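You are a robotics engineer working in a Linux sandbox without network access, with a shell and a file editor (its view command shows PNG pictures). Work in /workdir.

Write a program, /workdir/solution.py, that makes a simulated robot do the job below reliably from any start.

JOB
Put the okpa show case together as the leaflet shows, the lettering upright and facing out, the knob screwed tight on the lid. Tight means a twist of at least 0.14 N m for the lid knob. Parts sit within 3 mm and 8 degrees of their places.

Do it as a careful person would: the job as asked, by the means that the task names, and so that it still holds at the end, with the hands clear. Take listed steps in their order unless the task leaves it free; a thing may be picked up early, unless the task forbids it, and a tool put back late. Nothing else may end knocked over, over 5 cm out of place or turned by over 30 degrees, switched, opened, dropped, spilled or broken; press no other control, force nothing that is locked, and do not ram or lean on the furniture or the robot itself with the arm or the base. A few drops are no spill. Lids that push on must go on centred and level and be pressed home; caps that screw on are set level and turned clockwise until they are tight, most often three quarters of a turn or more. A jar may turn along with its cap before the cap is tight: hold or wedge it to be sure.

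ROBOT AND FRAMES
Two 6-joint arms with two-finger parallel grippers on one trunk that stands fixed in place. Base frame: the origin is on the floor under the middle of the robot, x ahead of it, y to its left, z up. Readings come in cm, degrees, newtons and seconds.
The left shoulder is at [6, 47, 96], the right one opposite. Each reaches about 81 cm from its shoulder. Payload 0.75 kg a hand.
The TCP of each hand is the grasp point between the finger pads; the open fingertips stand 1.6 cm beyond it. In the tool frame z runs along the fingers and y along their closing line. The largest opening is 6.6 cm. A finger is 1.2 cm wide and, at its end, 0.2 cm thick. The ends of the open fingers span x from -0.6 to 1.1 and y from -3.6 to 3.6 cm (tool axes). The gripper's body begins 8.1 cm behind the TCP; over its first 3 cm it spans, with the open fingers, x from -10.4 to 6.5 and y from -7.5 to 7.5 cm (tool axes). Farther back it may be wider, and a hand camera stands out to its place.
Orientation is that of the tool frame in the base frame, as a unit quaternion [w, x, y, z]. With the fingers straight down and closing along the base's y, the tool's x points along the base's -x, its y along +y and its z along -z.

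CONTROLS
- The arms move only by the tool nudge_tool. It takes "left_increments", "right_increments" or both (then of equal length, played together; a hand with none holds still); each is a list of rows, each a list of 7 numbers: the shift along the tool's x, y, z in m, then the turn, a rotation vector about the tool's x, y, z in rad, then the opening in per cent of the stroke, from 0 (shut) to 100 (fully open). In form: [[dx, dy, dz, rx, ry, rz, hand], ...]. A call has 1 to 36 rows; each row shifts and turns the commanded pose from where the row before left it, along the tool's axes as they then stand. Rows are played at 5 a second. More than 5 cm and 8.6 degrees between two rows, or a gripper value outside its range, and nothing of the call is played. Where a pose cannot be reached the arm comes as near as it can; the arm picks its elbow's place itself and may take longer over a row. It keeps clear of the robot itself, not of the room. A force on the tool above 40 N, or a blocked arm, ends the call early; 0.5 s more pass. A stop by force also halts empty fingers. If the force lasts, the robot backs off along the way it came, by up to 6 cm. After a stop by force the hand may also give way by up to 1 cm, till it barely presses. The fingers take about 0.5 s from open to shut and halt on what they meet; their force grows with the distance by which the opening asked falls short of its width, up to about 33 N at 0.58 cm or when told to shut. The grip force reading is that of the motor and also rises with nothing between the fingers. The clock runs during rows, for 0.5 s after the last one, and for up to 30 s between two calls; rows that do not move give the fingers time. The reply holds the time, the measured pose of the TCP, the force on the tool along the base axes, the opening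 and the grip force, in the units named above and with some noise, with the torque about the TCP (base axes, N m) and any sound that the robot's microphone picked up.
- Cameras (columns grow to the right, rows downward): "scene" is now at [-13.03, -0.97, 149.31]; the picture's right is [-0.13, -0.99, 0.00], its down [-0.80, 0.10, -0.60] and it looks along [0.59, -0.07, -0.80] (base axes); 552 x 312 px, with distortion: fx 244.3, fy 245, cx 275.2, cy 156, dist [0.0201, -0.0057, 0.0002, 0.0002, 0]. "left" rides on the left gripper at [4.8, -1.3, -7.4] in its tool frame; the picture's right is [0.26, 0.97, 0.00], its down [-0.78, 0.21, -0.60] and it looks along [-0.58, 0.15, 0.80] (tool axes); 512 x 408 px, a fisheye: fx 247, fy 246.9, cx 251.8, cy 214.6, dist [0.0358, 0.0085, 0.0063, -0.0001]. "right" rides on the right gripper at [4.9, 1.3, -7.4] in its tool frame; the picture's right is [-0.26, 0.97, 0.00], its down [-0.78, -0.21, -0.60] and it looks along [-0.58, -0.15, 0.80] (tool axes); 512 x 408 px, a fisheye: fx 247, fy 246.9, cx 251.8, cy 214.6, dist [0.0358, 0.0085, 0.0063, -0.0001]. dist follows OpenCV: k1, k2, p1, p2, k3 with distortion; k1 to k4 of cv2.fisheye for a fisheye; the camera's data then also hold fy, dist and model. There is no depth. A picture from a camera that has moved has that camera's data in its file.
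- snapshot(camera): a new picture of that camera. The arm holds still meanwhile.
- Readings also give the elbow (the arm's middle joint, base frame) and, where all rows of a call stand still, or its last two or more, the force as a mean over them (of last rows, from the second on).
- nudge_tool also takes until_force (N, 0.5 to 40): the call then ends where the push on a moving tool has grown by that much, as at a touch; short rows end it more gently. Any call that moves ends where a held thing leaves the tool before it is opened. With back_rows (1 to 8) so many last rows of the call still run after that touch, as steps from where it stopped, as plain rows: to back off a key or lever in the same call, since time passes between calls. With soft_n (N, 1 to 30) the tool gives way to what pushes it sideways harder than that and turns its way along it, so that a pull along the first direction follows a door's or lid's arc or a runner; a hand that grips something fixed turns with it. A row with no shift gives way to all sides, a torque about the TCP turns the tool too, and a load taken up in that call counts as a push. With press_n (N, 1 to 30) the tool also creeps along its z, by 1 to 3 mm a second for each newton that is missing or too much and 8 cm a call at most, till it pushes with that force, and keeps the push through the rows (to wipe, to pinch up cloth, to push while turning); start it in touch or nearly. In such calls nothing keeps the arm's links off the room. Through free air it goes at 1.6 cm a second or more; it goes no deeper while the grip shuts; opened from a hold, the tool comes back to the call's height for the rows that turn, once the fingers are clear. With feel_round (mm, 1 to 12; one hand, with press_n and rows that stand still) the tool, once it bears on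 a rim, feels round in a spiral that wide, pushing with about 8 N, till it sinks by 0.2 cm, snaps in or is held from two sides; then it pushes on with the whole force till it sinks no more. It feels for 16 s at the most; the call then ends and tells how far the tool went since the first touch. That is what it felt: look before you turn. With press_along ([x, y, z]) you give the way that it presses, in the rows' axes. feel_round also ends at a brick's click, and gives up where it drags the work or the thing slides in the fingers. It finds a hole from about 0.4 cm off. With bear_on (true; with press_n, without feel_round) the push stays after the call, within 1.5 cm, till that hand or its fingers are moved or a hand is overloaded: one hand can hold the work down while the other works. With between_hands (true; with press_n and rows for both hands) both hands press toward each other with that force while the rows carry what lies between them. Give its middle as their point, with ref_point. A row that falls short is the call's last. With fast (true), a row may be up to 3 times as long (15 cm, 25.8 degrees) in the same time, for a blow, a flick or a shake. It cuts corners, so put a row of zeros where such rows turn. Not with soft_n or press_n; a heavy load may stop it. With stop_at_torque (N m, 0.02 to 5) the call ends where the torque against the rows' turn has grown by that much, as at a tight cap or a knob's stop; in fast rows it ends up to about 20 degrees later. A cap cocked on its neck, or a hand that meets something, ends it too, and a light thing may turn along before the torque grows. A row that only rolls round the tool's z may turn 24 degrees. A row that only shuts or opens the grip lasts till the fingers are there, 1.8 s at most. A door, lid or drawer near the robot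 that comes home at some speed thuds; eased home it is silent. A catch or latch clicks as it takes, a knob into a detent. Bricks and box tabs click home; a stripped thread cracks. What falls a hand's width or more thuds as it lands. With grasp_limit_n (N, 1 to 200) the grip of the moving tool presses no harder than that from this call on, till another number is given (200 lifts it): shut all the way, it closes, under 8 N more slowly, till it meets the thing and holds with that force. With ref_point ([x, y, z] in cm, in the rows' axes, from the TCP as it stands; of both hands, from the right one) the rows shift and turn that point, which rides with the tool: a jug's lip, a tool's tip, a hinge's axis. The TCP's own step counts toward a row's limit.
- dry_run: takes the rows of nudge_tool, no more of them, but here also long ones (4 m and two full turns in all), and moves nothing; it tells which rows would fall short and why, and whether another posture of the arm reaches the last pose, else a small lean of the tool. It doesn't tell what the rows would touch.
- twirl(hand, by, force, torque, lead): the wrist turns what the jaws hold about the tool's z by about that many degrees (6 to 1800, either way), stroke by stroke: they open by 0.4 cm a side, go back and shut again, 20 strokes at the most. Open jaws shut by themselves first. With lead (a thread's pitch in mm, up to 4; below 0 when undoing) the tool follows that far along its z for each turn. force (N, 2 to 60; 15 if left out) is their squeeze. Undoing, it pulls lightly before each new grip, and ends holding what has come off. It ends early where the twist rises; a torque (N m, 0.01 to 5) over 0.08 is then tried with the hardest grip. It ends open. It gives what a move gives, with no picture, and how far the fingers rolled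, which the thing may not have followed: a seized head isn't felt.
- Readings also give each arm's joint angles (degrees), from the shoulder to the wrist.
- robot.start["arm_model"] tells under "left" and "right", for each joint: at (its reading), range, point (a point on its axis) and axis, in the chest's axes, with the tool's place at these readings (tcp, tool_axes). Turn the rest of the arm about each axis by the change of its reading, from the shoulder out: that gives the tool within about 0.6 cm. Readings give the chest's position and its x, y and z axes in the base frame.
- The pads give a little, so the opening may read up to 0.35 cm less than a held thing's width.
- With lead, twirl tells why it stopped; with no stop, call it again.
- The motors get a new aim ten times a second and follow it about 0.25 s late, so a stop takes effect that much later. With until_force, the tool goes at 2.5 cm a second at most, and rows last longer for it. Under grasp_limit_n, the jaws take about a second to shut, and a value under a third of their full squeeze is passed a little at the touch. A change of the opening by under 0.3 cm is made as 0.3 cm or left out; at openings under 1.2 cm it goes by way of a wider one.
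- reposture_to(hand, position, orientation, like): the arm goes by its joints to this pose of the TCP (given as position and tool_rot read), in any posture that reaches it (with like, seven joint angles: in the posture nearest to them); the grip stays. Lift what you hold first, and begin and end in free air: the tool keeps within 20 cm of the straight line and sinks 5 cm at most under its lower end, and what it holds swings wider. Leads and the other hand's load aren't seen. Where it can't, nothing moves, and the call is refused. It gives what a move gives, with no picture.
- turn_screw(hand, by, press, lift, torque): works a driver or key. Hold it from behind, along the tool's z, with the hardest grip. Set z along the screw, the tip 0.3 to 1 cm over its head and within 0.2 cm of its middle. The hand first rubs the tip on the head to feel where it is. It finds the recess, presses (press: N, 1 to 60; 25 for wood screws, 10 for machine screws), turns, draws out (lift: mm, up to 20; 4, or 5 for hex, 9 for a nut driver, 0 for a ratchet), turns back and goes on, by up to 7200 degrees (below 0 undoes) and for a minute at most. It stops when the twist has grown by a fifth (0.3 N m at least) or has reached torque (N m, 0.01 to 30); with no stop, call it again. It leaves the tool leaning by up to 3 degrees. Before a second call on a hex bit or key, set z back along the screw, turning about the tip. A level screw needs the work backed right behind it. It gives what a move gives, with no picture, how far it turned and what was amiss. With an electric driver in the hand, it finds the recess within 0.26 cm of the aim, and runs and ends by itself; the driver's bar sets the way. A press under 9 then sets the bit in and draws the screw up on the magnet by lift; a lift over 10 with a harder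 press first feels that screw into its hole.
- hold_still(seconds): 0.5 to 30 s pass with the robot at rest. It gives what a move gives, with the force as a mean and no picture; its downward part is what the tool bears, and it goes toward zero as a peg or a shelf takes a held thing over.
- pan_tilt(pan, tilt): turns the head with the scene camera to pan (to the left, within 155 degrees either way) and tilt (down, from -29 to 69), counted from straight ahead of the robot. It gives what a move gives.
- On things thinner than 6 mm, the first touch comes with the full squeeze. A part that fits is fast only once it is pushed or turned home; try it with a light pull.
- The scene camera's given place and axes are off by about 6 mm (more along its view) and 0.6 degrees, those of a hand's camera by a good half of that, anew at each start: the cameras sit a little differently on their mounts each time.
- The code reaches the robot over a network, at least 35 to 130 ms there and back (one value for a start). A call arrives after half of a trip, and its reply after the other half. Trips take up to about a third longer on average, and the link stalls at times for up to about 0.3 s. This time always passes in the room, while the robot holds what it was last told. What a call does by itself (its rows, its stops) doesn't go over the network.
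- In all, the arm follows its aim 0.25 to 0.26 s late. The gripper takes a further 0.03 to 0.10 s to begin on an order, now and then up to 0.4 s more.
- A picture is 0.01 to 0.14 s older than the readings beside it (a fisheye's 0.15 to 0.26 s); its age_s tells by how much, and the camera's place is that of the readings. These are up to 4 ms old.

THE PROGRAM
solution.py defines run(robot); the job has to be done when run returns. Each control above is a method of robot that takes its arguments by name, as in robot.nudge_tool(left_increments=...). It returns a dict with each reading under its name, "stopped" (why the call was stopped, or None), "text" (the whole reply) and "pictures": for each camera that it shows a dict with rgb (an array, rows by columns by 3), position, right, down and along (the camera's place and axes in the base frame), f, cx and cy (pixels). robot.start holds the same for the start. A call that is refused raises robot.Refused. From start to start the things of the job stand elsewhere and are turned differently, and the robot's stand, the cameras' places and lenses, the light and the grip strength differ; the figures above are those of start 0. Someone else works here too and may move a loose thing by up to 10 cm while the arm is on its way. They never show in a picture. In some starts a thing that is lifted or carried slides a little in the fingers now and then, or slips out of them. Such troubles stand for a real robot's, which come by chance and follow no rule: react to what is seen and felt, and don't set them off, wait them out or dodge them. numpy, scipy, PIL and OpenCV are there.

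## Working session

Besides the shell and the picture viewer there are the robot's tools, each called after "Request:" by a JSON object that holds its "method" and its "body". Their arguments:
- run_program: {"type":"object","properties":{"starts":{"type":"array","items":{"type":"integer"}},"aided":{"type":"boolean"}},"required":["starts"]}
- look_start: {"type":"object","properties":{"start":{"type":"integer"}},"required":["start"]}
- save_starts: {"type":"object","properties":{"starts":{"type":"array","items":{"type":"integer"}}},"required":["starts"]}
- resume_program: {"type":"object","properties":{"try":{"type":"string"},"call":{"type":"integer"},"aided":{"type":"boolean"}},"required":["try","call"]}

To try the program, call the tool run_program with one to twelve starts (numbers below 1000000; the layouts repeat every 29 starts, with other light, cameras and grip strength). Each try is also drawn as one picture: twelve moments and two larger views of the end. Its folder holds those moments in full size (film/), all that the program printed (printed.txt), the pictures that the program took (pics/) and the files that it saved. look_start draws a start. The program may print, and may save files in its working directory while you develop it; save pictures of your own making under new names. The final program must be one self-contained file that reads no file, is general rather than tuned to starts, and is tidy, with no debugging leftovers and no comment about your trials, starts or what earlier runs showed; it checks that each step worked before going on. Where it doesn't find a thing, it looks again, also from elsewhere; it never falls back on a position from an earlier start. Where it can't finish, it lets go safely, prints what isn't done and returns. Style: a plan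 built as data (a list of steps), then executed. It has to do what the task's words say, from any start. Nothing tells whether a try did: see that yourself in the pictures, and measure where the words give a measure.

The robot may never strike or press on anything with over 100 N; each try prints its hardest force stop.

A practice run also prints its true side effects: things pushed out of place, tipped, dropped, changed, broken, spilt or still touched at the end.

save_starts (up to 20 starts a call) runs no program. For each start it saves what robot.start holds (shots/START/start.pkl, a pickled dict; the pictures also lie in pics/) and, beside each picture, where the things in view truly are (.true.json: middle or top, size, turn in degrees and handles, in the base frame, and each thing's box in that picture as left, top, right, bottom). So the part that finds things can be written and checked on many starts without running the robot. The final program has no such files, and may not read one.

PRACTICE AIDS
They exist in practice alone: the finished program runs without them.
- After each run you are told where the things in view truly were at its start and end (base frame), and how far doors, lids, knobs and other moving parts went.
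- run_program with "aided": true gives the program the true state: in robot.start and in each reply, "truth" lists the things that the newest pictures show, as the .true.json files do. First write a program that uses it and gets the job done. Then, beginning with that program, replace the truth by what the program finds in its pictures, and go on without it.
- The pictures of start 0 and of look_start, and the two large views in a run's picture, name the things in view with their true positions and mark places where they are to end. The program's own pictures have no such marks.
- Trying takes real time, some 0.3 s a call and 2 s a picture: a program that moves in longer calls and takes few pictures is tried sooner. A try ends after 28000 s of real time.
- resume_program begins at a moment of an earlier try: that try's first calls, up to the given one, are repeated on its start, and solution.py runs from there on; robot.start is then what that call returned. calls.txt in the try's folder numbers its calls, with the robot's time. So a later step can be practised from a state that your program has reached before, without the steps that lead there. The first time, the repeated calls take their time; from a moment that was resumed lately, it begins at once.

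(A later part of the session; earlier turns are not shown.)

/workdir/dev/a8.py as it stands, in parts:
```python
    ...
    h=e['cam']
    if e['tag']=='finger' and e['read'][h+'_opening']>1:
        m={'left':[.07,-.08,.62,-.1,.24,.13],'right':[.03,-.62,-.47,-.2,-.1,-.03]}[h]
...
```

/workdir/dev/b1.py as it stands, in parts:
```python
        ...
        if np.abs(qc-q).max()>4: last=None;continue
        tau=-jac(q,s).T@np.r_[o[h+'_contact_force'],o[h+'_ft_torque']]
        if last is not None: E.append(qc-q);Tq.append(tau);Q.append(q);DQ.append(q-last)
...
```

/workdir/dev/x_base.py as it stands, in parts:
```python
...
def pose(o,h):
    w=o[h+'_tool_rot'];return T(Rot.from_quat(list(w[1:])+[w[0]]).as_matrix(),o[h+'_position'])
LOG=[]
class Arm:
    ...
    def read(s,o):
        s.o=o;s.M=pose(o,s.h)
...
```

```bash
cd /workdir; mkdir -p src; cat > src/c1_geometry.py <<'E'
"""Builds the okpa show case: plinth, posts, panes, top frame, lid and knob.

Lengths are in cm and angles in degrees.  A pose is a 4 x 4 matrix; a small change of a pose is a
6-vector (shift, rotation vector in radians) along its own axes.
"""
import itertools
from dataclasses import dataclass, field

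import cv2
import numpy as np
from scipy.ndimage import gaussian_filter1d, maximum_filter1d
from scipy.spatial import ConvexHull
from scipy.spatial.transform import Rotation

X, Y, Z = np.eye(3)


class Trouble(Exception):
    """A step did not work out."""


# ---------------------------------------------------------------------------------------- geometry

def pose(rotation=np.eye(3), position=(0, 0, 0)):
    out = np.eye(4)
    out[:3, :3], out[:3, 3] = rotation, position
    return out


def shift(x=0.0, y=0.0, z=0.0):
    return pose(position=(x, y, z))


def turn(axis, degrees):
    """Rotation about the axis 'x', 'y' or 'z'; an array of angles gives an array of poses."""
    angle = np.radians(degrees)
    i, j = {'x': (1, 2), 'y': (2, 0), 'z': (0, 1)}[axis]
    out = np.tile(np.eye(4), np.shape(angle) + (1, 1))
    out[..., i, i] = out[..., j, j] = np.cos(angle)
    out[..., j, i], out[..., i, j] = np.sin(angle), -np.sin(angle)
    return out


def inv(m):
    return pose(m[:3, :3].T, -m[:3, :3].T @ m[:3, 3])


def apply(m, points):
    return np.asarray(points, float) @ np.swapaxes(m[..., :3, :3], -1, -2) + (m[:3, 3] if m.ndim == 2 else m[:, None, :3, 3])


def exp(change):
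    return pose(Rotation.from_rotvec(change[3:]).as_matrix(), change[:3])


def log(m):
    return np.r_[m[:3, 3], Rotation.from_matrix(m[:3, :3]).as_rotvec()]


def adjoint(m):
    r = m[:3, :3]
    return np.block([[r, np.cross(m[:3, 3], r.T).T], [np.zeros((3, 3)), r]])


def unit(v):
    return v / (np.linalg.norm(v, axis=-1, keepdims=True) + 1e-12)


def spread(*values):
    """Covariance from the standard deviations of three shifts (cm) and three turns (degrees)."""
    return np.diag(np.r_[values[:3], np.radians(values[3:])] ** 2)


def apart(a, b):
    """Distance and angle between two poses."""
    change = log(inv(a) @ b)
    return np.linalg.norm(change[:3]), np.degrees(np.linalg.norm(change[3:]))


def between(a, b, step=1.0, angle=3.0):
    """Poses on the straight way from a (left out) to b."""
    distance, degrees = apart(a, b)
    count = int(max(1, np.ceil(distance / step), np.ceil(degrees / angle)))
    return [a @ exp(log(inv(a) @ b) * (i + 1) / count) for i in range(count)]


def heading(m):
    return np.degrees(np.arctan2(m[1, 0], m[0, 0]))


def wrap(degrees, period=360.0):
    return (degrees + period / 2) % period - period / 2


def flat(x, y, z, yaw):
    return shift(x, y, z) @ turn('z', yaw)


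def pointing(azimuth, tilt, roll=0.0):
    """Tool orientation: fingers down, then tilted toward the azimuth, the camera on the low side."""
    return turn('z', azimuth) @ turn('y', 180 - tilt) @ turn('z', roll)


# -------------------------------------------------------------------------------------- kinematics

JOINT_RANGE = np.array([[-175, -104, 2, -175, -105, -175], [175, 70, 178, 175, 126, 175]], float)
UPPER_ARM, FOREARM, WRIST_TO_TCP = np.array([6.0, 0.0, 30.0]), 30.0, 20.0
REACH = 58.7


def shoulder(side):
    return np.array([6.0, 47.0 * side, 96.0])


def links(q, side):
    """Frames after each joint, then the tool's; q may be an array of postures."""
    q = np.moveaxis(np.asarray(q, float), -1, 0)
    steps = [shift(*shoulder(side)) @ turn('z', -side * q[0]), turn('y', q[1]),
             shift(*UPPER_ARM) @ turn('y', q[2] - 90), shift(FOREARM) @ turn('x', -side * q[3]),
             turn('y', q[4]), turn('x', -side * q[5]), shift(WRIST_TO_TCP) @ turn('y', 90)]
    return list(itertools.accumulate(steps, np.matmul))


def forward(q, side):
    return links(q, side)[-1]


def screws(q, side):
    """Twist of the tool in the base frame for each radian of each joint."""
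    axes = (-side * Z, Y, Y, -side * X, Y, -side * X)
    return np.array([adjoint(link)[:, 3:] @ axis for link, axis in zip(links(q, side), axes)]).T


def stretch(tool, side):
    """Distance from the shoulder to the wrist."""
    return np.linalg.norm(tool[:3, 3] - WRIST_TO_TCP * tool[:3, 2] - shoulder(side))


def inverse(tool, side):
    """Joint angles for a tool pose, elbow up and wrist bent the usual way."""
    wrist = tool[:3, 3] - WRIST_TO_TCP * tool[:3, 2] - shoulder(side)
    upper, span = np.linalg.norm(UPPER_ARM), np.linalg.norm(wrist)
    crank = np.degrees(np.arctan2(UPPER_ARM[0], UPPER_ARM[2]))

    def corner(a, b, opposite):
        return np.degrees(np.arccos(np.clip((a * a + b * b - opposite ** 2) / (2 * a * b), -1, 1)))

    waist = np.degrees(np.arctan2(wrist[1], wrist[0]))
    lift = np.degrees(np.arccos(wrist[2] / span)) - corner(upper, span, FOREARM) - crank
    elbow = 180 - corner(upper, FOREARM, span) + crank
    r = inv(turn('z', waist) @ turn('y', lift + elbow - 90)) @ tool @ turn('y', -90)
    first, bend, last = np.degrees([np.arctan2(r[1, 0], -r[2, 0]), np.arccos(np.clip(r[0, 0], -1, 1)),
                                    np.arctan2(r[0, 1], r[0, 2])])
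    return np.array([-side * waist, lift, elbow, -side * first, bend, -side * last])


E
cat > src/c2_shapes.py <<'E'
# ------------------------------------------------------------------------------------------ shapes

@dataclass
class Edge:
    """An edge between two faces (or round a mark, with one normal) and how its inner side looks."""
    start: np.ndarray
    end: np.ndarray
    normal: np.ndarray
    other: np.ndarray | None
    cue: str


@dataclass
class Shape:
    """Edges for the cameras, and boxes (low and high corner) for hiding and for collisions."""
    edges: list = field(default_factory=list)
    boxes: list = field(default_factory=list)
    opaque: bool = True

    def points(self, spacing=1.5):
        return np.vstack([box_points(low, high, spacing) for low, high in self.boxes])


def box_points(low, high, spacing):
    axes = [np.linspace(a, b, int(np.ceil((b - a) / spacing)) + 1) for a, b in zip(low, high)]
    grid = np.stack(np.meshgrid(*axes), -1).reshape(-1, 3)
    return grid[(np.isclose(grid, low) | np.isclose(grid, high)).any(1)]


def oblong(half_x, half_y, x=0.0, y=0.0):
    return [(x + half_x, y + half_y), (x - half_x, y + half_y), (x - half_x, y - half_y), (x + half_x, y - half_y)]


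def block(half_x, half_y, bottom, top, x=0.0, y=0.0):
    return np.array([x - half_x, y - half_y, bottom]), np.array([x + half_x, y + half_y, top])


def prism(outline, bottom, top, cue, which='top bottom sides'):
    """Edges of an upright prism; a clockwise outline gives those of a hole."""
    outline = np.array(outline, float)
    normals = [unit(np.array([dy, -dx, 0])) for dx, dy in np.roll(outline, -1, 0) - outline]
    edges = []
    for i, (a, b) in enumerate(zip(outline, np.roll(outline, -1, 0))):
        if 'top' in which:
            edges.append(Edge(np.r_[a, top], np.r_[b, top], Z, normals[i], cue))
        if 'bottom' in which:
            edges.append(Edge(np.r_[a, bottom], np.r_[b, bottom], -Z, normals[i], cue))
        if 'sides' in which and np.cross(normals[i - 1], normals[i])[2] > 0:
            edges.append(Edge(np.r_[a, bottom], np.r_[a, top], normals[i - 1], normals[i], cue))
    return edges


def mark(outline, height, cue):
    return [Edge(e.start, e.end, Z, None, cue) for e in prism(outline, height, height, cue, 'top')]


def circle(radius, count):
    angles = 2 * np.pi * np.arange(count) / count
    return np.c_[np.cos(angles), np.sin(angles)] * radius


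CORNERS = ((1, 1), (-1, 1), (-1, -1), (1, -1))
CASE_HALF, SOCKET_AT = (13.0, 9.5), np.array([11.5, 8.0])
PLINTH_TOP, SOCKET_DEPTH, SOCKET_HALF = 2.6, 1.8, 1.045
POST_HALF, POST_LENGTH, GROOVE_HALF, GROOVE_DEPTH = 1.0, 15.5, 0.22, 0.5
PANE_HEIGHT, PANE_HALF, LONG_PANE, SHORT_PANE = 12.6, 0.15, 10.9, 7.4
FRAME_HEIGHT, FRAME_INNER = 1.8, (9.7, 6.2)
LID_HALF, LID_PLATE, LID_PLUG, BOSS_RADIUS, BOSS_TOP, STUD_TOP = (11.2, 7.7), (0.8, 1.3), (9.6, 6.1), 1.25, 3.0, 3.8
KNOB_RADIUS, KNOB_HEIGHT = 1.68, 2.4
BOARD_HALF, BOARD_TOP, RACK_TOP = (16.0, 14.0), 0.9, 2.7
POST_RACK, PANE_RACK = (12.55, 1.5), (3.6, 7.3, 11.0, 14.7)


def plinth_shape():
    edges = prism(oblong(*CASE_HALF), 0, PLINTH_TOP, 'blue') + mark(oblong(10, 6.5), PLINTH_TOP + 0.07, '-blue')
    for corner in CORNERS:
        edges += mark(oblong(SOCKET_HALF, SOCKET_HALF, *SOCKET_AT * corner), PLINTH_TOP, '-light')
    return Shape(edges, [block(*CASE_HALF, 0, PLINTH_TOP)])


def post_shape():
    """The grooves face +x and +y."""
    a, g, d = POST_HALF, GROOVE_HALF, POST_HALF - GROOVE_DEPTH
    outline = [(-a, -a), (a, -a), (a, -g), (d, -g), (d, g), (a, g), (a, a), (g, a), (g, d), (-g, d), (-g, a), (-a, a)]
    boxes = [((-a, -a), (d, d)), ((d, -a), (a, -g)), ((-a, d), (-g, a)), ((g, g), (a, a))]
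    return Shape(prism(outline, 0, POST_LENGTH, 'any'), [(np.r_[low, 0], np.r_[high, POST_LENGTH]) for low, high in boxes])


def pane_shape(half_length):
    return Shape(prism(oblong(half_length, PANE_HALF), 0, PANE_HEIGHT, 'any'), [block(half_length, PANE_HALF, 0, PANE_HEIGHT)], False)


def frame_shape():
    (a, b), (c, d) = CASE_HALF, FRAME_INNER
    edges = prism(oblong(a, b), 0, FRAME_HEIGHT, 'blue') + prism(oblong(c, d)[::-1], 0, FRAME_HEIGHT, 'blue')
    return Shape(edges, [block((a - c) / 2, b, 0, FRAME_HEIGHT, x=s * (a + c) / 2) for s in (1, -1)]
                 + [block(a, (b - d) / 2, 0, FRAME_HEIGHT, y=s * (b + d) / 2) for s in (1, -1)])


def lid_shape():
    return Shape(prism(oblong(*LID_HALF), *LID_PLATE, 'light'),
                 [block(*LID_HALF, *LID_PLATE), block(*LID_PLUG, 0, LID_PLATE[0]), block(0.9, 0.9, LID_PLATE[1], BOSS_TOP)])


def knob_shape():
    return Shape(prism(circle(KNOB_RADIUS, 10), 0, KNOB_HEIGHT, 'red'), [block(1.15, 1.15, 0, KNOB_HEIGHT)])


def board_shape(rack):
    return Shape(prism(oblong(*BOARD_HALF), 0, BOARD_TOP, 'wood'), [block(*BOARD_HALF, 0, BOARD_TOP), rack])


def finger_corners(opening, side):
    """Corners of the hull of one finger, in the tool frame."""
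    sections = [(1.56, (-0.13, 0.83), (0.0, 0.23)), (-4.5, (-2.3, 2.7), (0.4, 2.9)), (-8.1, (-2.6, 2.7), (0.4, 3.6))]
    return np.array([(x, side * (y + opening / 2), z) for z, xs, ys in sections for x in xs for y in ys])


GRIPPER_BOXES = [(np.array([-10.4, -7.5, -11.5]), np.array([3.0, 7.5, -8.1])),
                 (np.array([3.0, -3.5, -11.5]), np.array([6.8, 3.5, -6.6])),
                 (np.array([-5.0, -4.0, -22.0]), np.array([4.0, 4.0, -11.5]))]


E
cat > src/c3_vision.py <<'E'
# ------------------------------------------------------------------------------------------ vision

class Picture:
    def __init__(self, data):
        self.rgb = np.asarray(data['rgb'], np.float32)
        self.focal, self.centre = np.array([data['f'], data.get('fy', data['f'])]), np.array([data['cx'], data['cy']])
        self.dist, self.fisheye = np.r_[data.get('dist', []), np.zeros(5)], data.get('model') == 'fisheye'
        axes = np.array([data['right'], data['down'], data['along']]).T
        self.given = pose(Rotation.from_matrix(axes).as_matrix(), data['position'])

    def project(self, points):
        """Pixels of points given in the camera's frame."""
        k, xy = self.dist, points[..., :2]
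        if self.fisheye:
            radius = np.linalg.norm(xy, axis=-1, keepdims=True) + 1e-9
            t = np.minimum(np.arctan2(radius, points[..., 2:]), 1.6)
            return xy / radius * t * (1 + k[0] * t ** 2 + k[1] * t ** 4 + k[2] * t ** 6 + k[3] * t ** 8) * self.focal + self.centre
        xy = xy / np.maximum(points[..., 2:], 1e-3)
        r2 = np.minimum((xy ** 2).sum(-1, keepdims=True), 3)
        return xy * (1 + k[0] * r2 + k[1] * r2 ** 2) * self.focal + self.centre

    def contains(self, pixels, border=5):
        inside = ((pixels > border) & (pixels < np.array(self.rgb.shape[1::-1]) - 1 - border)).all(-1)
        return inside & (np.linalg.norm(pixels - self.centre, axis=-1) < 277 - border) if self.fisheye else inside

    def colours(self, pixels):
        pixels = pixels.astype(np.float32)
        return np.maximum(cv2.remap(self.rgb, pixels[..., 0], pixels[..., 1], cv2.INTER_CUBIC, borderMode=cv2.BORDER_REPLICATE), 0)


def cues(rgb):
    red, green, blue = np.moveaxis(rgb, -1, 0)
    total = red + green + blue + 30
    return {'blue': (blue - red) / total * 4, 'wood': (red - blue) / total * 7, 'red': (red - green) / total * 3,
            'light': np.log(total) * 2.5}


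def box_planes(low, high):
    return np.r_[np.c_[np.eye(3), -high], np.c_[-np.eye(3), low]]


def hidden(points, eye, solids):
    """Which points lie behind one of the convex solids (planes with outward normals)."""
    out = np.zeros(len(points), bool)
    for planes in solids:
        near, far = points @ planes[:, :3].T + planes[:, 3] + 0.03, planes[:, :3] @ eye + planes[:, 3] + 0.03
        crossing = near / np.where(near == far, 1e-9, near - far)
        enter, leave = np.where(near > far, crossing, 0).max(1), np.where(near <= far, crossing, 1).min(1)
        out |= np.maximum(enter, 0) < np.minimum(leave, 1)
    return out


@dataclass
class Probes:
    """Points on the visible edges of a shape, with the edge's direction and its inner side."""
    point: np.ndarray
    along: np.ndarray
    inward: np.ndarray
    cue: np.ndarray
    edge: np.ndarray


def probes(shape, camera, picture, solids, spacing=4.0):
    """The camera's pose and the solids are given in the shape's frame."""
    rows, eye, to_camera = [], camera[:3, 3], inv(camera)
    for index, edge in enumerate(shape.edges):
        along = unit(edge.end - edge.start)
        sight = eye - edge.start
        sight = unit(sight - along * (sight @ along))
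        facing = [sight @ n for n in (edge.normal, edge.other) if n is not None]
        if max(facing) < (0.1 if edge.other is None else 0):
            continue
        inward = np.cross(edge.normal, along) if edge.other is None else -edge.normal - edge.other
        cue = 'crease' if edge.other is not None and min(facing) > 0 else edge.cue
        line = np.linspace(edge.start, edge.end, 40)
        length = np.r_[0, np.cumsum(np.linalg.norm(np.diff(picture.project(apply(to_camera, line)), axis=0), axis=1))]
        if length[-1] > 6:
            count = min(int((length[-1] - 6) / spacing) + 1, 40)
            places = np.linspace(3, length[-1] - 3, 2 * count + 1)[1::2]
            rows += [(edge.start + t * (edge.end - edge.start), along, inward, cue, index)
                     for t in np.interp(places, length, np.linspace(0, 1, 40))]
    if not rows:
        return None
    columns = [np.array(column) for column in zip(*rows)]
    seen = picture.contains(picture.project(apply(to_camera, columns[0]))) & ~hidden(columns[0], eye, solids)
    return Probes(*[column[seen] for column in columns]) if seen.sum() >= 8 else None


def scan(picture, camera, probe, width):
    """Looks across each probe: pixel, normal, offsets, gradient, and how much each offset is like the edge."""
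    to_camera = inv(camera)
    pixel, ahead, inside = (picture.project(apply(to_camera, probe.point + 0.01 * d)) for d in (0, probe.along, probe.inward))
    tangent = unit(ahead - pixel)
    normal = tangent[:, ::-1] * [1, -1]
    normal *= np.where(((inside - pixel) * normal).sum(1) < 0, -1, 1)[:, None]
    offsets = np.arange(-width - 4, width + 4.1, 0.5)
    line = pixel[:, None] + normal[:, None] * offsets[:, None]
    colour = np.mean([picture.colours(line + tangent[:, None] * k) for k in range(-2, 3)], 0)
    gradient = 2 * np.linalg.norm(gaussian_filter1d(colour, 1.2, axis=1, order=1), axis=2)
    likeness = gradient / (gradient + 5) * picture.contains(line, 1)
    maps = cues(colour)
    for cue in set(probe.cue) - {'any'}:
        rows = probe.cue == cue
        if cue == 'crease':
            likeness[rows] *= 0.5
        else:
            level = maps[cue.strip('-')][rows] * (-1 if cue[0] == '-' else 1)
            likeness[rows] *= np.clip(2 * (np.roll(level, -5, 1) - np.roll(level, 5, 1)) - 0.2, 0, 1)
    return pixel, normal, offsets[8:-8], gradient[:, 8:-8], likeness[:, 8:-8]


@dataclass
class Match:
    """Camera pose in a shape's frame as its edges give it, with the information and the share of edges found."""
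    camera: np.ndarray
    information: np.ndarray
    slope: np.ndarray
    share: float
    count: int
    probe: Probes
    found: np.ndarray


def match(picture, shape, guess, covariance, solids):
    """Fits a shape to a picture: a random search within the covariance, then robust least squares."""
    random, prior, change = np.random.RandomState(0), np.linalg.inv(covariance), np.zeros(6)
    width = None
    for finishing in range(8):
        camera = guess @ exp(change)
        probe = probes(shape, camera, picture, solids)
        if probe is None:
            return None
        base = picture.project(apply(inv(camera), probe.point))
        motion = np.stack([picture.project(apply(inv(guess @ exp(change + 1e-4 * d)), probe.point)) - base for d in np.eye(6)], -1) / 1e-4
        if width is None:
            doubt = np.percentile(np.sqrt(np.einsum('nij,jk,nik->n', motion, covariance, motion)), 75)
            width, scope = float(np.clip(np.ceil(2.5 * doubt), 4, 32)), 1.0
        pixel, normal, offsets, gradient, likeness = scan(picture, camera, probe, width)
        jacobian, rows = np.einsum('ni,nij->nj', normal, motion), np.arange(len(pixel))
        weight = np.minimum(1, 5 / np.bincount(probe.edge)[probe.edge])
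        if width >= 4:
            mean, scatter = np.zeros(6), covariance * scope ** 2 * 1.5
            for blur in width / np.array([5, 7, 10, 14, 20]):
                score = gaussian_filter1d(maximum_filter1d(likeness ** 2, 2 * int(blur) + 1, axis=1), 2 * blur, axis=1, mode='constant')
                trials = random.multivariate_normal(mean, scatter, 1200, method='eigh', check_valid='ignore')
                columns = np.clip(np.rint(2 * (trials @ jacobian.T + width)).astype(int), 0, len(offsets) - 1)
                total = score[rows, columns] @ np.sqrt(weight) - 0.25 * np.einsum('ni,ij,nj->n', trials + change, prior, trials + change)
                best = trials[np.argsort(-total)[:50]]
                mean, scatter = best.mean(0), np.cov(best.T) * 1.5
            change, width, scope = change + mean, (np.ceil(width * 0.45) if width > 9 else 3.0), scope * 0.45
            continue
        peaks = (gradient >= np.roll(gradient, 1, 1)) & (gradient >= np.roll(gradient, -1, 1))
        peaks[:, [0, -1]] = False
        at = np.clip((likeness * peaks * np.exp(-0.5 * (offsets / 1.5) ** 2)).argmax(1), 1, len(offsets) - 2)
        before, top, after = (gradient[rows, at + k] for k in (-1, 0, 1))
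        offset = offsets[at] + 0.25 * (before - after) / np.minimum(before - 2 * top + after, -1e-6)
        quality, step = (likeness * peaks)[rows, at], np.zeros(6)
        for _ in range(8):
            trust = weight * quality ** 2 * (quality > 0.12) / (1 + ((offset - jacobian @ step) / (0.3 * width)) ** 2) ** 2 / 0.35 ** 2
            information = jacobian.T @ (jacobian * trust[:, None])
            step = np.linalg.solve(information + prior, jacobian.T @ (trust * offset) - prior @ change)
        change, width = change + step, width - 0.5
        if width < 2:
            break
    residual = offset - jacobian @ step
    found = (quality > 0.2) & (np.abs(residual) < 1)
    return Match(guess @ exp(change), information, jacobian.T @ (trust * residual), found.mean(), int(found.sum()), probe, found)


E
cat > src/c4_world.py <<'E'
# ----------------------------------------------------------------------------- estimate of the room

class Thing:
    """A frame that rides on its parent, with six entries in the world's covariance."""

    def __init__(self, world, name, parent, local, covariance, shape=None):
        self.world, self.name, self.parent, self.local, self.shape = world, name, parent, local, shape
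        self.at = world.enrol(self, covariance)

    @property
    def pose(self):
        return self.local if self.parent is None else self.parent.pose @ self.local

    def jacobian(self):
        out = np.zeros((6, len(self.world.covariance))) if self.parent is None else self.parent.jacobian()
        out[:, self.at] += adjoint(self.pose)
        return out

    def correct(self, change):
        self.local = self.local @ exp(change)

    def solids(self):
        if self.shape is None or not self.shape.opaque:
            return []
        back = inv(self.pose)
        return [box_planes(*box) @ back for box in self.shape.boxes]


class Hand:
    """The true tool frame: the read joint angles plus lasting offsets and backlash."""
    OFFSET, PLAY, PLAY_TRAVEL = 2.0, np.array([0.17, 0.08, 0.08, 0.15, 0.12, 0.2]), np.array([0.5, 10, 10, 1, 3, 0.5])

    def __init__(self, world, name, readings):
        self.world, self.name, self.side, self.shape = world, name, 1 if name == 'left' else -1, None
        self.base = Thing(world, name + ' base', None, shift(*shoulder(self.side)), spread(0.15, 0.15, 0.15, 0.15, 0.15, 0.15))
        self.at = world.enrol(self, np.diag(np.radians(np.r_[[self.OFFSET] * 6, self.PLAY]) ** 2))
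        self.errors, self.joints = np.zeros(12), None
        self.take(readings)

    def take(self, readings):
        w, *xyz = readings[self.name + '_tool_rot']
        self.read = pose(Rotation.from_quat([*xyz, w]).as_matrix(), readings[self.name + '_position'])
        self.opening, self.force = readings[self.name + '_opening'], np.array(readings[self.name + '_contact_force'])
        joints = np.delete(np.array(readings[self.name + '_joint angles'], float), 2)
        if self.joints is not None:
            self.slacken(np.maximum(np.abs(joints - self.joints) - 0.11, 0))
        self.joints = joints

    def slacken(self, travel):
        """Joints that have moved forget their backlash, and their offsets drift a little."""
        keep, covariance = np.r_[np.ones(6), np.exp(-travel / self.PLAY_TRAVEL)], self.world.covariance
        self.errors *= keep
        covariance[self.at] *= keep[:, None]
        covariance[:, self.at] *= keep
        covariance[self.at, self.at] += np.diag(np.radians(1) ** 2 * np.r_[0.015 ** 2 * travel, self.PLAY ** 2 * (1 - keep[6:] ** 2)])

    @property
    def offsets(self):
        return self.errors[:6] + self.errors[6:]

    @property
    def mount(self):
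        return self.base.pose @ shift(*-shoulder(self.side))

    @property
    def pose(self):
        return self.mount @ forward(self.joints + self.offsets, self.side) @ inv(forward(self.joints, self.side)) @ self.read

    def posture(self, tool):
        """Joint readings at which the tool truly has this pose."""
        return inverse(inv(self.mount) @ tool, self.side) - self.offsets

    def jacobian(self):
        out = self.base.jacobian()
        out[:, self.at] = np.tile(screws(self.joints + self.offsets, self.side), 2)
        return out

    def correct(self, change):
        self.errors = self.errors + np.degrees(change)

    def solids(self):
        back, forearm = inv(self.pose), inv(links(self.joints + self.offsets, self.side)[2])
        hulls = [ConvexHull(finger_corners(self.opening, side)).equations - [0, 0, 0, 0.1] for side in (1, -1)]
        hulls += [box_planes(*GRIPPER_BOXES[0]), box_planes(*GRIPPER_BOXES[2])]
        return [planes @ back for planes in hulls] + [box_planes(*block(17, 3.5, -3.5, 3.5, x=15)) @ forearm]


class World:
    """One Kalman filter over the arms' errors, the cameras' mounts and the poses of all things."""

    def __init__(self):
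        self.members, self.covariance = [], np.zeros((0, 0))

    def enrol(self, member, covariance):
        at = slice(len(self.covariance), len(self.covariance) + len(covariance))
        self.covariance = np.pad(self.covariance, (0, len(covariance)))
        self.covariance[at, at] = covariance
        self.members.append(member)
        return at

    def relation(self, frame, base):
        """Pose of a frame in another, and how it changes with the state."""
        return inv(base.pose) @ frame.pose, adjoint(inv(frame.pose)) @ (frame.jacobian() - base.jacobian())

    def doubt(self, frame, base):
        jacobian = self.relation(frame, base)[1]
        return jacobian @ self.covariance @ jacobian.T + spread(*[0.003] * 6)

    def fuse(self, frame, base, measured, information, slope=np.zeros(6)):
        """Takes in a measured pose of a frame in another."""
        total = np.zeros(len(self.covariance))
        for _ in range(3):
            now, jacobian = self.relation(frame, base)
            gain = self.covariance @ jacobian.T @ np.linalg.inv(np.eye(6) + information @ jacobian @ self.covariance @ jacobian.T)
            change = gain @ (slope + information @ (jacobian @ total - log(inv(measured) @ now))) - total
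            for member in self.members:
                member.correct(change[member.at])
            total += change
        self.covariance -= gain @ information @ jacobian @ self.covariance
        self.covariance = (self.covariance + self.covariance.T) / 2

    def attach(self, thing, parent):
        """From now on the thing rides on this parent, where it is."""
        local, jacobian = self.relation(thing, parent)
        mapping = np.eye(len(self.covariance))
        mapping[thing.at] = jacobian
        self.covariance = mapping @ self.covariance @ mapping.T
        thing.parent, thing.local = parent, local

    def put(self, thing, parent, local, covariance):
        """Forgets where the thing was and starts from this guess."""
        self.covariance[thing.at] = self.covariance[:, thing.at] = 0
        self.covariance[thing.at, thing.at] = covariance
        thing.parent, thing.local = parent, local

    def loosen(self, thing, covariance, about=np.eye(4)):
        """The thing may have moved by this much, counted at a frame given in its own."""
        self.covariance[thing.at, thing.at] += adjoint(about) @ covariance @ adjoint(about).T

    def measure(self, picture, camera, thing, extra=np.zeros((6, 6))):
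        guess = inv(thing.pose) @ camera.pose
        solids = [planes @ thing.pose for member in self.members for planes in member.solids()]
        back = adjoint(inv(guess))
        return match(picture, thing.shape, guess, self.doubt(camera, thing) + back @ extra @ back.T, solids)

    def observe(self, picture, camera, thing, share=0.45):
        """Refines the estimate with the thing's edges in this picture, if enough of them are there."""
        result = self.measure(picture, camera, thing)
        good = result is not None and result.share >= share and result.count >= 10
        if good:
            self.fuse(camera, thing, result.camera, result.information, result.slope)
        self.seen(picture, camera, thing, result, good)  # DEV
        return good

    def seen(self, *a):  # DEV
        pass  # DEV


E
python3 - <<'E'
import pickle,numpy as np
src=''.join(open(f'/workdir/src/{n}.py').read() for n in ['c1_geometry','c2_shapes','c3_vision','c4_world'])
exec(src)
np.set_printoptions(precision=3,suppress=True,linewidth=170)
for side in (1,-1):
    q=np.array([20,10,80,30,70,-40.]);print(inverse(forward(q,side),side))
    J=screws(q,side);M=forward(q,side)
    Jn=np.array([adjoint(M)@log(inv(M)@forward(q+np.eye(6)[i]*1e-3,side))/np.radians(1e-3) for i in range(6)]).T
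    print(np.abs(J-Jn).max())
print(pointing(0,0)[:3,:3],pointing(0,30)[:3,2])
for i in range(0,29,5):
    s=pickle.load(open(f'/workdir/shots/{i}/start.pkl','rb'));w=World()
    for h in('left','right'):
        H=Hand(w,h,s);p=Picture(s['pictures'][h]);print(h,log(inv(forward(H.joints,H.side))@H.read),log(inv(H.read)@p.given))
print({k:v for k,v in s['pictures']['left'].items() if k!='rgb'})
E
```

```text
[ 20.  10.  80.  30.  70. -40.]
0.00039327937757605014
[ 20.  10.  80.  30.  70. -40.]
0.00039327937757605014
[[-1.  0.  0.]
 [ 0.  1.  0.]
 [-0.  0. -1.]] [ 0.5    0.    -0.866]
left [ 0.022  0.007 -0.024  0.001 -0.002 -0.   ] [ 4.953 -1.381 -7.461 -0.544 -0.417  1.263]
right [ 0.015  0.037 -0.029 -0.001 -0.001  0.   ] [ 4.859  1.234 -7.367 -0.448 -0.584  1.759]
left [ 0.036  0.092 -0.055 -0.    -0.    -0.002] [ 4.725 -1.305 -7.469 -0.545 -0.42   1.262]
right [ 0.033  0.01  -0.01  -0.     0.001 -0.   ] [ 4.857  1.37  -7.361 -0.45  -0.585  1.756]
left [ 0.015  0.016 -0.044  0.    -0.001  0.   ] [ 4.815 -1.229 -7.469 -0.545 -0.418  1.264]
right [ 0.029 -0.059 -0.024  0.002  0.001  0.001] [ 4.888  1.347 -7.358 -0.451 -0.581  1.76 ]
left [ 0.044 -0.023 -0.002 -0.    -0.001 -0.002] [ 4.932 -1.182 -7.521 -0.544 -0.419  1.265]
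right [ 0.001 -0.04  -0.028  0.    -0.001  0.002] [ 4.943  1.262 -7.347 -0.447 -0.582  1.759]
left [ 0.042 -0.008 -0.058  0.001 -0.001 -0.003] [ 4.75  -1.321 -7.447 -0.544 -0.419  1.267]
right [ 0.045  0.03  -0.059 -0.001 -0.001 -0.001] [ 4.822  1.336 -7.343 -0.447 -0.583  1.761]
left [ 0.087 -0.013 -0.041  0.001 -0.001 -0.002] [ 4.898 -1.201 -7.476 -0.544 -0.416  1.266]
right [ 0.028 -0.044 -0.017  0.     0.     0.001] [ 4.922  1.247 -7.32  -0.447 -0.582  1.76 ]
{'position': array([ 31.58,  65.94, 114.64]), 'right': array([-0.257,  0.966, -0.007]), 'down': array([0.79 , 0.215, 0.575]), 'along': array([ 0.557,  0.142, -0.818]), 'f': 247.0, 'cx': 251.8, 'cy': 214.6, 'fy': 246.9, 'dist': array([ 0.036,  0.009,  0.006, -0.   ]), 'model': 'fisheye', 'age_s': 0.186}
```

```bash
cd /workdir; cat > src/c5_arm.py <<'E'
# ------------------------------------------------------------------------------------------ motion

STROKE = 6.61


class Arm(Hand):
    """Commands one arm.  The rows are relative, so the arm keeps its own account of the commanded pose."""
    FRICTION = np.array([0.27, 0.55, 0.35, 0.14, 0.15, 0.3])

    def __init__(self, world, name, start):
        super().__init__(world, name, start)
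        self.mounting = inv(self.read) @ Picture(start['pictures'][name]).given
        self.camera = Thing(world, name + ' camera', self, self.mounting, spread(0.25, 0.25, 0.35, 0.25, 0.25, 0.25))
        self.sag, self.drag = np.array([0, -1.2, -0.2, 0, 0, 0.0]), np.zeros(6)
        self.grip, self.held = 100.0, None
        self.anchor()

    def anchor(self):
        self.aim = self.command(self.joints + self.sag)

    def command(self, joints):
        return forward(joints, self.side)

    def rows(self, aims):
        out = []
        for aim in aims:
            change, self.aim = log(inv(self.aim) @ aim), aim
            out.append([*map(float, change[:3] / 100), *map(float, change[3:]), float(self.grip)])
        return out

    def aims(self, postures):
        """Commanded poses that make up for sag and friction along these postures."""
        out, last = [], inverse(self.read, self.side)
        for posture in postures:
            self.drag = np.clip(self.drag + 4 * (posture - last), -self.FRICTION, self.FRICTION)
            out.append(self.command(posture + self.sag + self.drag))
            last = posture
        return out

    def learn_sag(self):
        lag = wrap(inverse(self.aim, self.side) - inverse(self.read, self.side))
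        self.sag = lag - self.drag

    def line(self, goal, step=1.0, angle=3.0):
        """Postures on the straight way to a true tool pose."""
        return [self.posture(tool) for tool in between(self.pose, goal, step, angle)]


class Robot:
    """The two arms and three cameras, and the world as they know it."""

    def __init__(self, link):
        self.link, self.world = link, World()
        self.arms = [Arm(self.world, name, link.start) for name in ('left', 'right')]
        self.left, self.right = self.arms
        self.scene_camera = Thing(self.world, 'scene camera', None, Picture(link.start['pictures']['scene']).given,
                                  spread(0.5, 0.5, 0.8, 0.5, 0.5, 0.5))

    def take(self, reply):
        for arm in self.arms:
            arm.take(reply)
        return reply

    def play(self, aims, rest=1, **options):
        """Plays commanded poses, given by arm; returns why the motion ended early, if it did."""
        count = max(map(len, aims.values())) + rest
        aims = {arm: list(poses) + [poses[-1]] * (count - len(poses)) for arm, poses in aims.items()}
        for first in range(0, count, 36):
            rows = {arm.name + '_increments': arm.rows(poses[first:first + 36]) for arm, poses in aims.items()}
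            reply = self.take(self.link.nudge_tool(**rows, **options))
            reason = reply['stopped'] or ('out of reach' if 'out of reach' in reply['text'] else None)
            if reason:
                for arm in aims:
                    arm.anchor()
                return reason
        return None

    def follow(self, paths, **options):
        """Moves arms through free air along postures."""
        reason = self.play({arm: arm.aims(postures) for arm, postures in paths.items()}, **options)
        if reason:
            raise Trouble(f'the arm stopped on its way: {reason}')
        for arm in paths:
            arm.learn_sag()

    def glide(self, arm, goal, step=1.0):
        self.follow({arm: arm.line(goal, step, 3 * step)})

    def set_grip(self, arm, width, **options):
        arm.grip = float(np.clip(100 * width / STROKE, 0, 100))
        self.play({arm: [arm.aim]}, **options)

    def snapshot(self, arm=None):
        """A new picture of an arm's camera, or of the scene camera, and that camera."""
        name = 'scene' if arm is None else arm.name
        return Picture(self.link.snapshot(camera=name)['pictures'][name]), self.scene_camera if arm is None else arm.camera

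    def look(self, arm, things):
        """Refines the estimate with one picture; returns the things that were seen where expected."""
        picture, camera = self.snapshot(arm)
        return [thing for thing in things if self.world.observe(picture, camera, thing)]


def paced(waypoints, side, step=3.5, angle=7.0):
    """Postures along straight joint moves, one a row, with a gentle start and end."""
    fine = np.vstack([np.linspace(a, b, 60) for a, b in zip(waypoints, waypoints[1:])])
    tools = forward(fine, side)
    moves = np.linalg.norm(np.diff(tools[:, :3, 3], axis=0), axis=1)
    turns = np.degrees((Rotation.from_matrix(tools[:-1, :3, :3]).inv() * Rotation.from_matrix(tools[1:, :3, :3])).magnitude())
    time = np.r_[0, np.cumsum(np.max([moves / step, turns / angle, np.abs(np.diff(fine, axis=0)).max(1) / 9], 0) + 1e-9)]
    count = int(time[-1]) + 3
    speed = np.minimum(1, np.minimum(np.arange(1, count + 1), np.arange(count, 0, -1)) / 3)
    return [np.array([np.interp(t, time, joint) for joint in fine.T]) for t in np.cumsum(speed) / speed.sum() * time[-1]]


E
cat > dev/tail.py <<'E'


# ---- development harness
import pickle, time, os, traceback
np.set_printoptions(precision=2, suppress=True, linewidth=190)
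class Logged:
    def __init__(s, r):
        s.r = r; s.start = r.start; s.Refused = r.Refused; s.log = [('start', {}, r.start)]; s.truth = {}; s.note(r.start)
    def note(s, o):
        s.last = o
        for t in o.get('truth') or []: pass
    def __getattr__(s, n):
        def f(**k):
            o = getattr(s.r, n)(**k); s.log.append((n, k, o)); s.note(o)
            odd = [l for l in o['text'].split('\n') if not l.startswith(('t:', 'left_', 'right_', 'chest', 'head')) and 'allow a turn' not in l]
            if odd and n != 'snapshot' and VERBOSE: print('  !!', len(s.log) - 1, n, o['stopped'], odd)
            return o
        return f
VERBOSE = True
SEEN = []
def _seen(self, picture, camera, thing, result, good):
    n = len(LINK.log) - 1
    if result is None:
        SEEN.append((n, camera.name, thing.name, None, None, good)); return
    SEEN.append((n, camera.name, thing.name, picture.project(apply(inv(result.camera), result.probe.point)), result.found, good))
    if VERBOSE > 1 or not good: print('   see', n, camera.name, thing.name, '%.2f %d' % (result.share, result.count), good)
World.seen = _seen
def P6(m):
    return np.r_[m[:3, 3], Rotation.from_matrix(m[:3, :3]).as_euler('ZYX', degrees=True)[::-1]]
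def D6(a, b):
    c = log(inv(a) @ b); return np.r_[c[:3], np.degrees(c[3:])]
def S6(c):
    return np.sqrt(np.diag(c)) * [1, 1, 1, 57.3, 57.3, 57.3]
def run(robot):
    global LINK
    LINK = Logged(robot)
    try: main(LINK)
    except Exception: print(traceback.format_exc())
    finally: pickle.dump(dict(log=LINK.log, seen=SEEN), open('log.pkl', 'wb'))
E
cat > dev/common.py <<'E'
def truths(o):
    out=[]
    for t in o.get('truth') or []:
        if 'size' in t and not any(u['name']==t['name'] and u['centre']==t['centre'] for u in out): out.append(t)
    return out
def aided_things(r):
    w=r.world;T=truths(r.link.start);table=Thing(w,'table',None,shift(0,0,74),spread(.001,.001,.05,.01,.01,.01))
    out={}
    def add(n,t,sh,yaw=0): out[n]=Thing(w,n,table,flat(*t['centre'][:2],t['foot_top_z'][0]-74,t['yaw']+yaw),spread(.05,.05,.05,.05,.05,.4),sh)
    g=lambda n:[t for t in T if t['name']==n]
    for n,k,sh in(('plinth','show case plinth',plinth_shape()),('frame','top frame',frame_shape()),('lid','show case lid',lid_shape()),('knob','lid knob',knob_shape()),('front','lettered pane',pane_shape(LONG_PANE)),('back','long plain pane',pane_shape(LONG_PANE))):
        if g(k): add(n,g(k)[0],sh)
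    for i,t in enumerate(sorted(g('corner post'),key=lambda t:t['centre'][1])): add(f'post{i}',t,post_shape())
    for i,t in enumerate(sorted(g('short pane'),key=lambda t:t['centre'][0])): add(f'short{i}',t,pane_shape(SHORT_PANE))
    out['table']=table
    return out
def jgo(r,arm,*tools):
    for t in tools: assert stretch(t,arm.side)<59.8,(stretch(t,arm.side),P6(t))
    r.follow({arm:paced([inverse(arm.read,arm.side)]+[arm.posture(t) for t in tools],arm.side)})
def at(x,y,z,az=0,tilt=0,roll=0): return shift(x,y,z)@pointing(az,tilt,roll)
def settle(r,arm,goal,n=3,tol=.12):
    for i in range(n):
        d=D6(goal,arm.pose)
        if np.linalg.norm(d[:3])<tol and np.linalg.norm(d[3:])<.6: break
        r.glide(arm,goal,.7)
    print('  settle',arm.name,i,D6(goal,arm.pose))
E
cat > build.sh <<'E'
#!/bin/bash
# build.sh EXPERIMENT : development build
cd /workdir
cat src/c*.py dev/common.py "$@" dev/tail.py > solution.py
python3 -m py_compile solution.py
E
chmod +x build.sh
cat > dev/e1.py <<'E'
def main(link):
    global VERBOSE; VERBOSE=2
    r=Robot(link);L,R=r.arms;t=aided_things(r);w=r.world;P=t['plinth']
    print(list(t))
    r.look(None,[P,t['frame']])
    for tool in (at(36,22,104,-20,0),at(38,14,96,-30,10),at(36,30,96,10,0,20),at(44,10,90,-50,25)):
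        jgo(r,L,tool);r.look(L,[P,t['frame']]);print(D6(tool,L.pose),L.errors[:6],L.sag)
    # close views of post tops
    p=t['post1'].pose
    for tool in (p@at(-3,0,26,0,15),p@at(0,0,19,180+0,0,0),):
        pass
    c=t['post1'].pose[:3,3]
    for tool in (at(c[0]-2,c[1],98,0,20),at(c[0]+1,c[1]+1,93.5,0,10),at(c[0]+1,c[1]+7,93.5,0,10),at(c[0]+1,c[1]+13,93.5,0,10),at(c[0]-3,c[1]+3,93.5,0,0),at(c[0]-8,c[1],88,0,40),at(c[0]-14,c[1]+3,84,0,30)):
        jgo(r,L,tool);r.look(L,[P,t['frame']]+[t[f'post{i}'] for i in range(4)]);print(D6(tool,L.pose))
    jgo(r,L,at(36,25,100,-30,0))
    for tool in (at(34,-24,104,20,0),at(36,-14,97,30,10),at(33,-30,92,0,0,-10),at(40,-12,90,50,25)):
        jgo(r,R,tool);r.look(R,[P,t['frame']]);print(D6(tool,R.pose),R.errors[:6],R.sag)
    c=t['short0'].pose[:3,3]
    for tool in (at(c[0]-10,c[1],97,5,5),at(c[0]-2,c[1]-8,97,97,15),at(c[0],c[1],92,97,15),at(c[0]+3.7,c[1],90,97,15),at(c[0]-2,c[1]-8,97,97,15),at(c[0]-14,c[1]-8,88,60,10),at(40,-44,86,90,30),at(40,-48,82,90,40)):
        jgo(r,R,tool);r.look(R,[P,t['frame']]);print(D6(tool,R.pose))
    jgo(r,R,at(36,-30,95,40,10))
    # drag
    for a in r.arms: r.set_grip(a,0)
    S=sorted([P.pose@shift(*SOCKET_AT*k,PLINTH_TOP) for k in CORNERS],key=lambda m:m[0,3])[:2]
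    S=dict(zip((R,L),sorted(S,key=lambda m:m[1,3])))
    G={}
    for a in r.arms:
        s=S[a][:3,3];d=s-shoulder(a.side);az=np.degrees(np.arctan2(d[1],d[0]))
        tool=at(*s,az,15)@shift(-.35,0,-1.56);G[a]=inv(P.pose)@tool
        jgo(r,a,shift(0,0,6)@tool);r.look(a,[P]);settle(r,a,shift(0,0,1.2)@P.pose@G[a]);r.look(a,[P]);settle(r,a,shift(0,0,.8)@P.pose@G[a])
        r.glide(a,P.pose@G[a]@shift(0,0,1.1),.4);print(a.name,D6(P.pose@G[a],a.pose),a.force);r.look(a,[P]);G[a]=inv(P.pose)@a.pose
    goal=flat(39,3,74,-80);path=between(P.pose,goal,.8,2)
    old=P.pose
    for a in r.arms: print(a.name,a.force)
    r.follow({a:[a.posture(pose(a.pose[:3,:3],(m@G[a])[:3,3])) for m in path] for a in r.arms})
    for a in r.arms: print(a.name,a.force)
    w.put(P,t['table'],inv(t['table'].pose)@goal,spread(.7,.7,.02,.02,.02,3))
    r.look(None,[P]);print(P6(P.pose),[u for u in truths(link.last) if 'plinth' in u['name']])
    for a in r.arms: r.glide(a,shift(0,0,8)@a.pose);r.look(a,[P]);print(P6(P.pose))
E
./build.sh dev/e1.py
```

```text
(no output)
```

Request:
{"method": "run_program", "body": {"starts": [0], "aided": true}}

```text
start 0: the program ran to its end; ended at 0 s after 1 calls; force stops 0; side effects: none; picture: runs/007_start0/film.png
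truly, at the start (base frame, cm): show case plinth middle [51.9, 1.2, 75.3], turned -93.0 degrees; corner post middle [61.4, 41.8, 82.6], turned 87.0 degrees; corner post middle [61.1, 35.9, 82.6], turned -93.0 degrees; corner post middle [60.7, 29.9, 82.6], turned 177.0 degrees; corner post middle [60.3, 23.9, 82.6], turned -3.0 degrees; top frame middle [42.8, 32.4, 75.8], turned -93.0 degrees; lettered pane middle [51.7, -29.9, 81.2], turned -83.0 degrees; short pane middle [55.4, -29.5, 81.2], turned -83.0 degrees; short pane middle [59.1, -29.0, 81.2], turned -83.0 degrees; long plain pane middle [62.7, -28.6, 81.2], turned -83.0 degrees; show case lid middle [40.4, -31.3, 76.8], turned -83.0 degrees; lid knob middle [56.7, 19.9, 76.1], turned -6.0 degrees; yellow t-shirt middle [65.0, 59.4, 77.5], its own corners (two of the hem, then the upper outer ends) [[64.5, 51.3, 74.2], [62.7, 58.9, 74.1], [74.8, 61.0, 74.1], [57.7, 53.3, 74.3]], the middle of its top edge [70.3, 68.6, 74.2], 17% lying open
truly, at the end (base frame, cm): show case plinth middle [51.9, 1.2, 75.3], turned -93.0 degrees; corner post middle [61.4, 41.8, 82.6], turned 87.0 degrees; corner post middle [61.1, 35.9, 82.6], turned -93.0 degrees; corner post middle [60.7, 29.9, 82.6], turned 177.0 degrees; corner post middle [60.3, 23.9, 82.6], turned -3.0 degrees; top frame middle [42.8, 32.4, 75.8], turned -93.0 degrees; lettered pane middle [51.7, -29.9, 81.2], turned -83.0 degrees; short pane middle [55.4, -29.5, 81.2], turned -83.0 degrees; short pane middle [59.1, -29.0, 81.2], turned -83.0 degrees; long plain pane middle [62.7, -28.6, 81.2], turned -83.0 degrees; show case lid middle [40.4, -31.3, 76.8], turned -83.0 degrees; lid knob middle [56.7, 19.9, 76.1], turned -6.0 degrees; yellow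 t-shirt middle [65.0, 59.4, 77.5], its own corners (two of the hem, then the upper outer ends) [[64.5, 51.3, 74.2], [62.7, 58.9, 74.1], [74.8, 61.0, 74.1], [57.7, 53.3, 74.3]], the middle of its top edge [70.3, 68.6, 74.2], 17% lying open
['plinth', 'frame', 'lid', 'knob', 'front', 'back', 'post0', 'post1', 'post2', 'post3', 'short0', 'short1', 'table']
Traceback (most recent call last):
  File "solution.py", line 823, in run
    try: main(LINK)
         ~~~~^^^^^^
  File "solution.py", line 752, in main
    r.look(None,[P,t['frame']])
    ~~~~~~^^^^^^^^^^^^^^^^^^^^^
  File "solution.py", line 707, in look
    return [thing for thing in things if self.world.observe(picture, camera, thing)]
                                         ~~~~~~~~~~~~~~~~~~^^^^^^^^^^^^^^^^^^^^^^^^
  File "solution.py", line 596, in observe
    result = self.measure(picture, camera, thing)
  File "solution.py", line 592, in measure
    return match(picture, thing.shape, guess, self.doubt(camera, thing) + back @ extra @ back.T, solids)
  File "solution.py", line 424, in match
    trials = random.multivariate_normal(mean, scatter, 1200, method='eigh', check_valid='ignore')
  File "numpy/random/mtrand.pyx", line 4072, in numpy.random.mtrand.RandomState.multivariate_normal
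TypeError: multivariate_normal() got an unexpected keyword argument 'method'
```

```bash
cd /workdir; sed -i "s/random, prior, change = np.random.RandomState(0)/random, prior, change = np.random.default_rng(0)/" src/c3_vision.py; ./build.sh dev/e1.py; python3 -c "import mujoco"
```

```text
(no output)
```

Request:
{"method": "run_program", "body": {"starts": [0], "aided": true}}

```text
start 0: the program ran to its end; ended at 106 s after 77 calls; force stops 0; side effects: none; picture: runs/008_start0/film.png
truly, at the start (base frame, cm): show case plinth middle [51.9, 1.2, 75.3], turned -93.0 degrees; corner post middle [61.4, 41.8, 82.6], turned 87.0 degrees; corner post middle [61.1, 35.9, 82.6], turned -93.0 degrees; corner post middle [60.7, 29.9, 82.6], turned 177.0 degrees; corner post middle [60.3, 23.9, 82.6], turned -3.0 degrees; top frame middle [42.8, 32.4, 75.8], turned -93.0 degrees; lettered pane middle [51.7, -29.9, 81.2], turned -83.0 degrees; short pane middle [55.4, -29.5, 81.2], turned -83.0 degrees; short pane middle [59.1, -29.0, 81.2], turned -83.0 degrees; long plain pane middle [62.7, -28.6, 81.2], turned -83.0 degrees; show case lid middle [40.4, -31.3, 76.8], turned -83.0 degrees; lid knob middle [56.7, 19.9, 76.1], turned -6.0 degrees; yellow t-shirt middle [65.0, 59.4, 77.5], its own corners (two of the hem, then the upper outer ends) [[64.5, 51.3, 74.2], [62.7, 58.9, 74.1], [74.8, 61.0, 74.1], [57.7, 53.3, 74.3]], the middle of its top edge [70.3, 68.6, 74.2], 17% lying open
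truly, at the end (base frame, cm): show case plinth middle [39.6, 3.1, 75.3], turned -81.0 degrees; corner post middle [61.4, 41.8, 82.6], turned 87.0 degrees; corner post middle [61.1, 35.9, 82.6], turned -93.0 degrees; corner post middle [60.7, 29.9, 82.6], turned 177.0 degrees; corner post middle [60.3, 23.9, 82.6], turned -3.0 degrees; top frame middle [42.8, 32.4, 75.8], turned -93.0 degrees; lettered pane middle [51.7, -29.9, 81.2], turned -83.0 degrees; short pane middle [55.4, -29.5, 81.2], turned -83.0 degrees; short pane middle [59.1, -29.0, 81.2], turned -83.0 degrees; long plain pane middle [62.7, -28.6, 81.2], turned -83.0 degrees; show case lid middle [40.4, -31.3, 76.8], turned -83.0 degrees; lid knob middle [56.7, 19.9, 76.1], turned -6.0 degrees; pane board middle [48.1, -30.3, 75.5], turned -83.0 degrees; post board middle [48.3, 32.1, 75.3], turned -93.0 degrees
 [ 0.6  -0.89 -0.61 -0.6   0.44  0.22]
   see 28 right camera plinth 0.84 202 True
   see 28 right camera frame 1.00 11 True
[-0.2  -0.65 -0.09  0.01  0.85 -0.54] [ 0.83  0.2  -0.42 -1.32 -1.33 -4.96] [ 0.47 -1.12 -0.09 -0.65 -0.38  0.4 ]
[ 0.02  0.08 -0.15 -0.12 -0.69 -0.07] [ 0.83  0.2  -0.42 -1.32 -1.33 -4.96] [ 0.26 -0.61 -0.39 -0.39  0.05  0.19]
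   see 32 right camera plinth 0.95 283 True
[ 0.35 -0.17  0.26 -0.09  0.42  0.01] [ 0.69  0.15 -0.11 -1.34 -1.59 -5.07] [ 0.37 -0.9  -0.49 -0.75 -0.03  0.6 ]
   see 34 right camera plinth 1.00 130 True
[-0.02 -0.32  0.24  0.41  0.14  0.1 ]
   see 36 right camera plinth 0.97 169 True
   see 36 right camera frame 0.95 99 True
[-0.32  0.21  0.01 -0.55 -0.19 -0.12]
   see 38 right camera plinth 0.94 189 True
   see 38 right camera frame 0.88 103 True
[-0.22 -0.04 -0.   -0.11 -0.03  0.11]
   see 40 right camera plinth 0.91 155 True
   see 40 right camera frame 0.83 96 True
[ 0.05  0.05  0.05 -0.1   0.01  0.16]
   see 42 right camera plinth 0.96 166 True
   see 42 right camera frame 0.93 97 True
[ 0.1  -0.04  0.13 -0.19  0.19 -0.43]
   see 44 right camera plinth 0.85 109 True
[-0.11 -0.07 -0.39  0.72 -0.74 -0.07]
   see 46 right camera plinth 0.69 101 True
   see 46 right camera frame 0.80 56 True
[ 0.14  0.1   0.1  -0.37 -0.08  0.29]
   see 48 right camera plinth 0.71 82 True
   see 48 right camera frame 0.62 37 True
[-0.19 -0.01 -0.02 -0.01  0.24 -0.25]
   see 53 left camera plinth 0.88 165 True
  settle left 1 [-0.02 -0.08  0.03  0.3  -0.34 -0.17]
   see 55 left camera plinth 0.94 125 True
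  settle left 2 [ 0.04 -0.13  0.07  0.09  0.12 -0.14]
left [0.   0.11 0.85 0.16 0.13 0.1 ] [-3.9  1.2  3.5]
   see 60 left camera plinth 0.96 88 True
   see 62 right camera plinth 0.93 170 True
  settle right 2 [ 0.05  0.    0.07  0.14  0.23 -0.02]
   see 66 right camera plinth 0.94 102 True
  settle right 2 [-0.11  0.12  0.06 -0.36 -0.24  0.07]
right [-0.03 -0.05  0.93 -0.14 -0.14  0.27] [-2.3 -2.5  2.5]
   see 71 right camera plinth 0.88 66 True
left [-4.4  3.3  3.6]
right [-2.3 -2.5  2.5]
left [ 3.7 -2.9 -1. ]
right [4.1 1.9 0.2]
   see 73 scene camera plinth 0.95 52 True
[ 39.74   3.14  74.     0.    -0.   -80.39] [{'name': 'show case plinth', 'centre': [39.7, 3.1, 75.3], 'size': [26.0, 19.0, 2.7], 'yaw': -80.0, 'tilt': 0, 'foot_top_z': [74.0, 76.7]}]
   see 75 left camera plinth 0.98 167 True
[ 39.76   2.98  74.     0.    -0.   -80.31]
   see 77 right camera plinth 0.97 189 True
[ 39.73   2.94  74.     0.     0.   -80.5 ]
```

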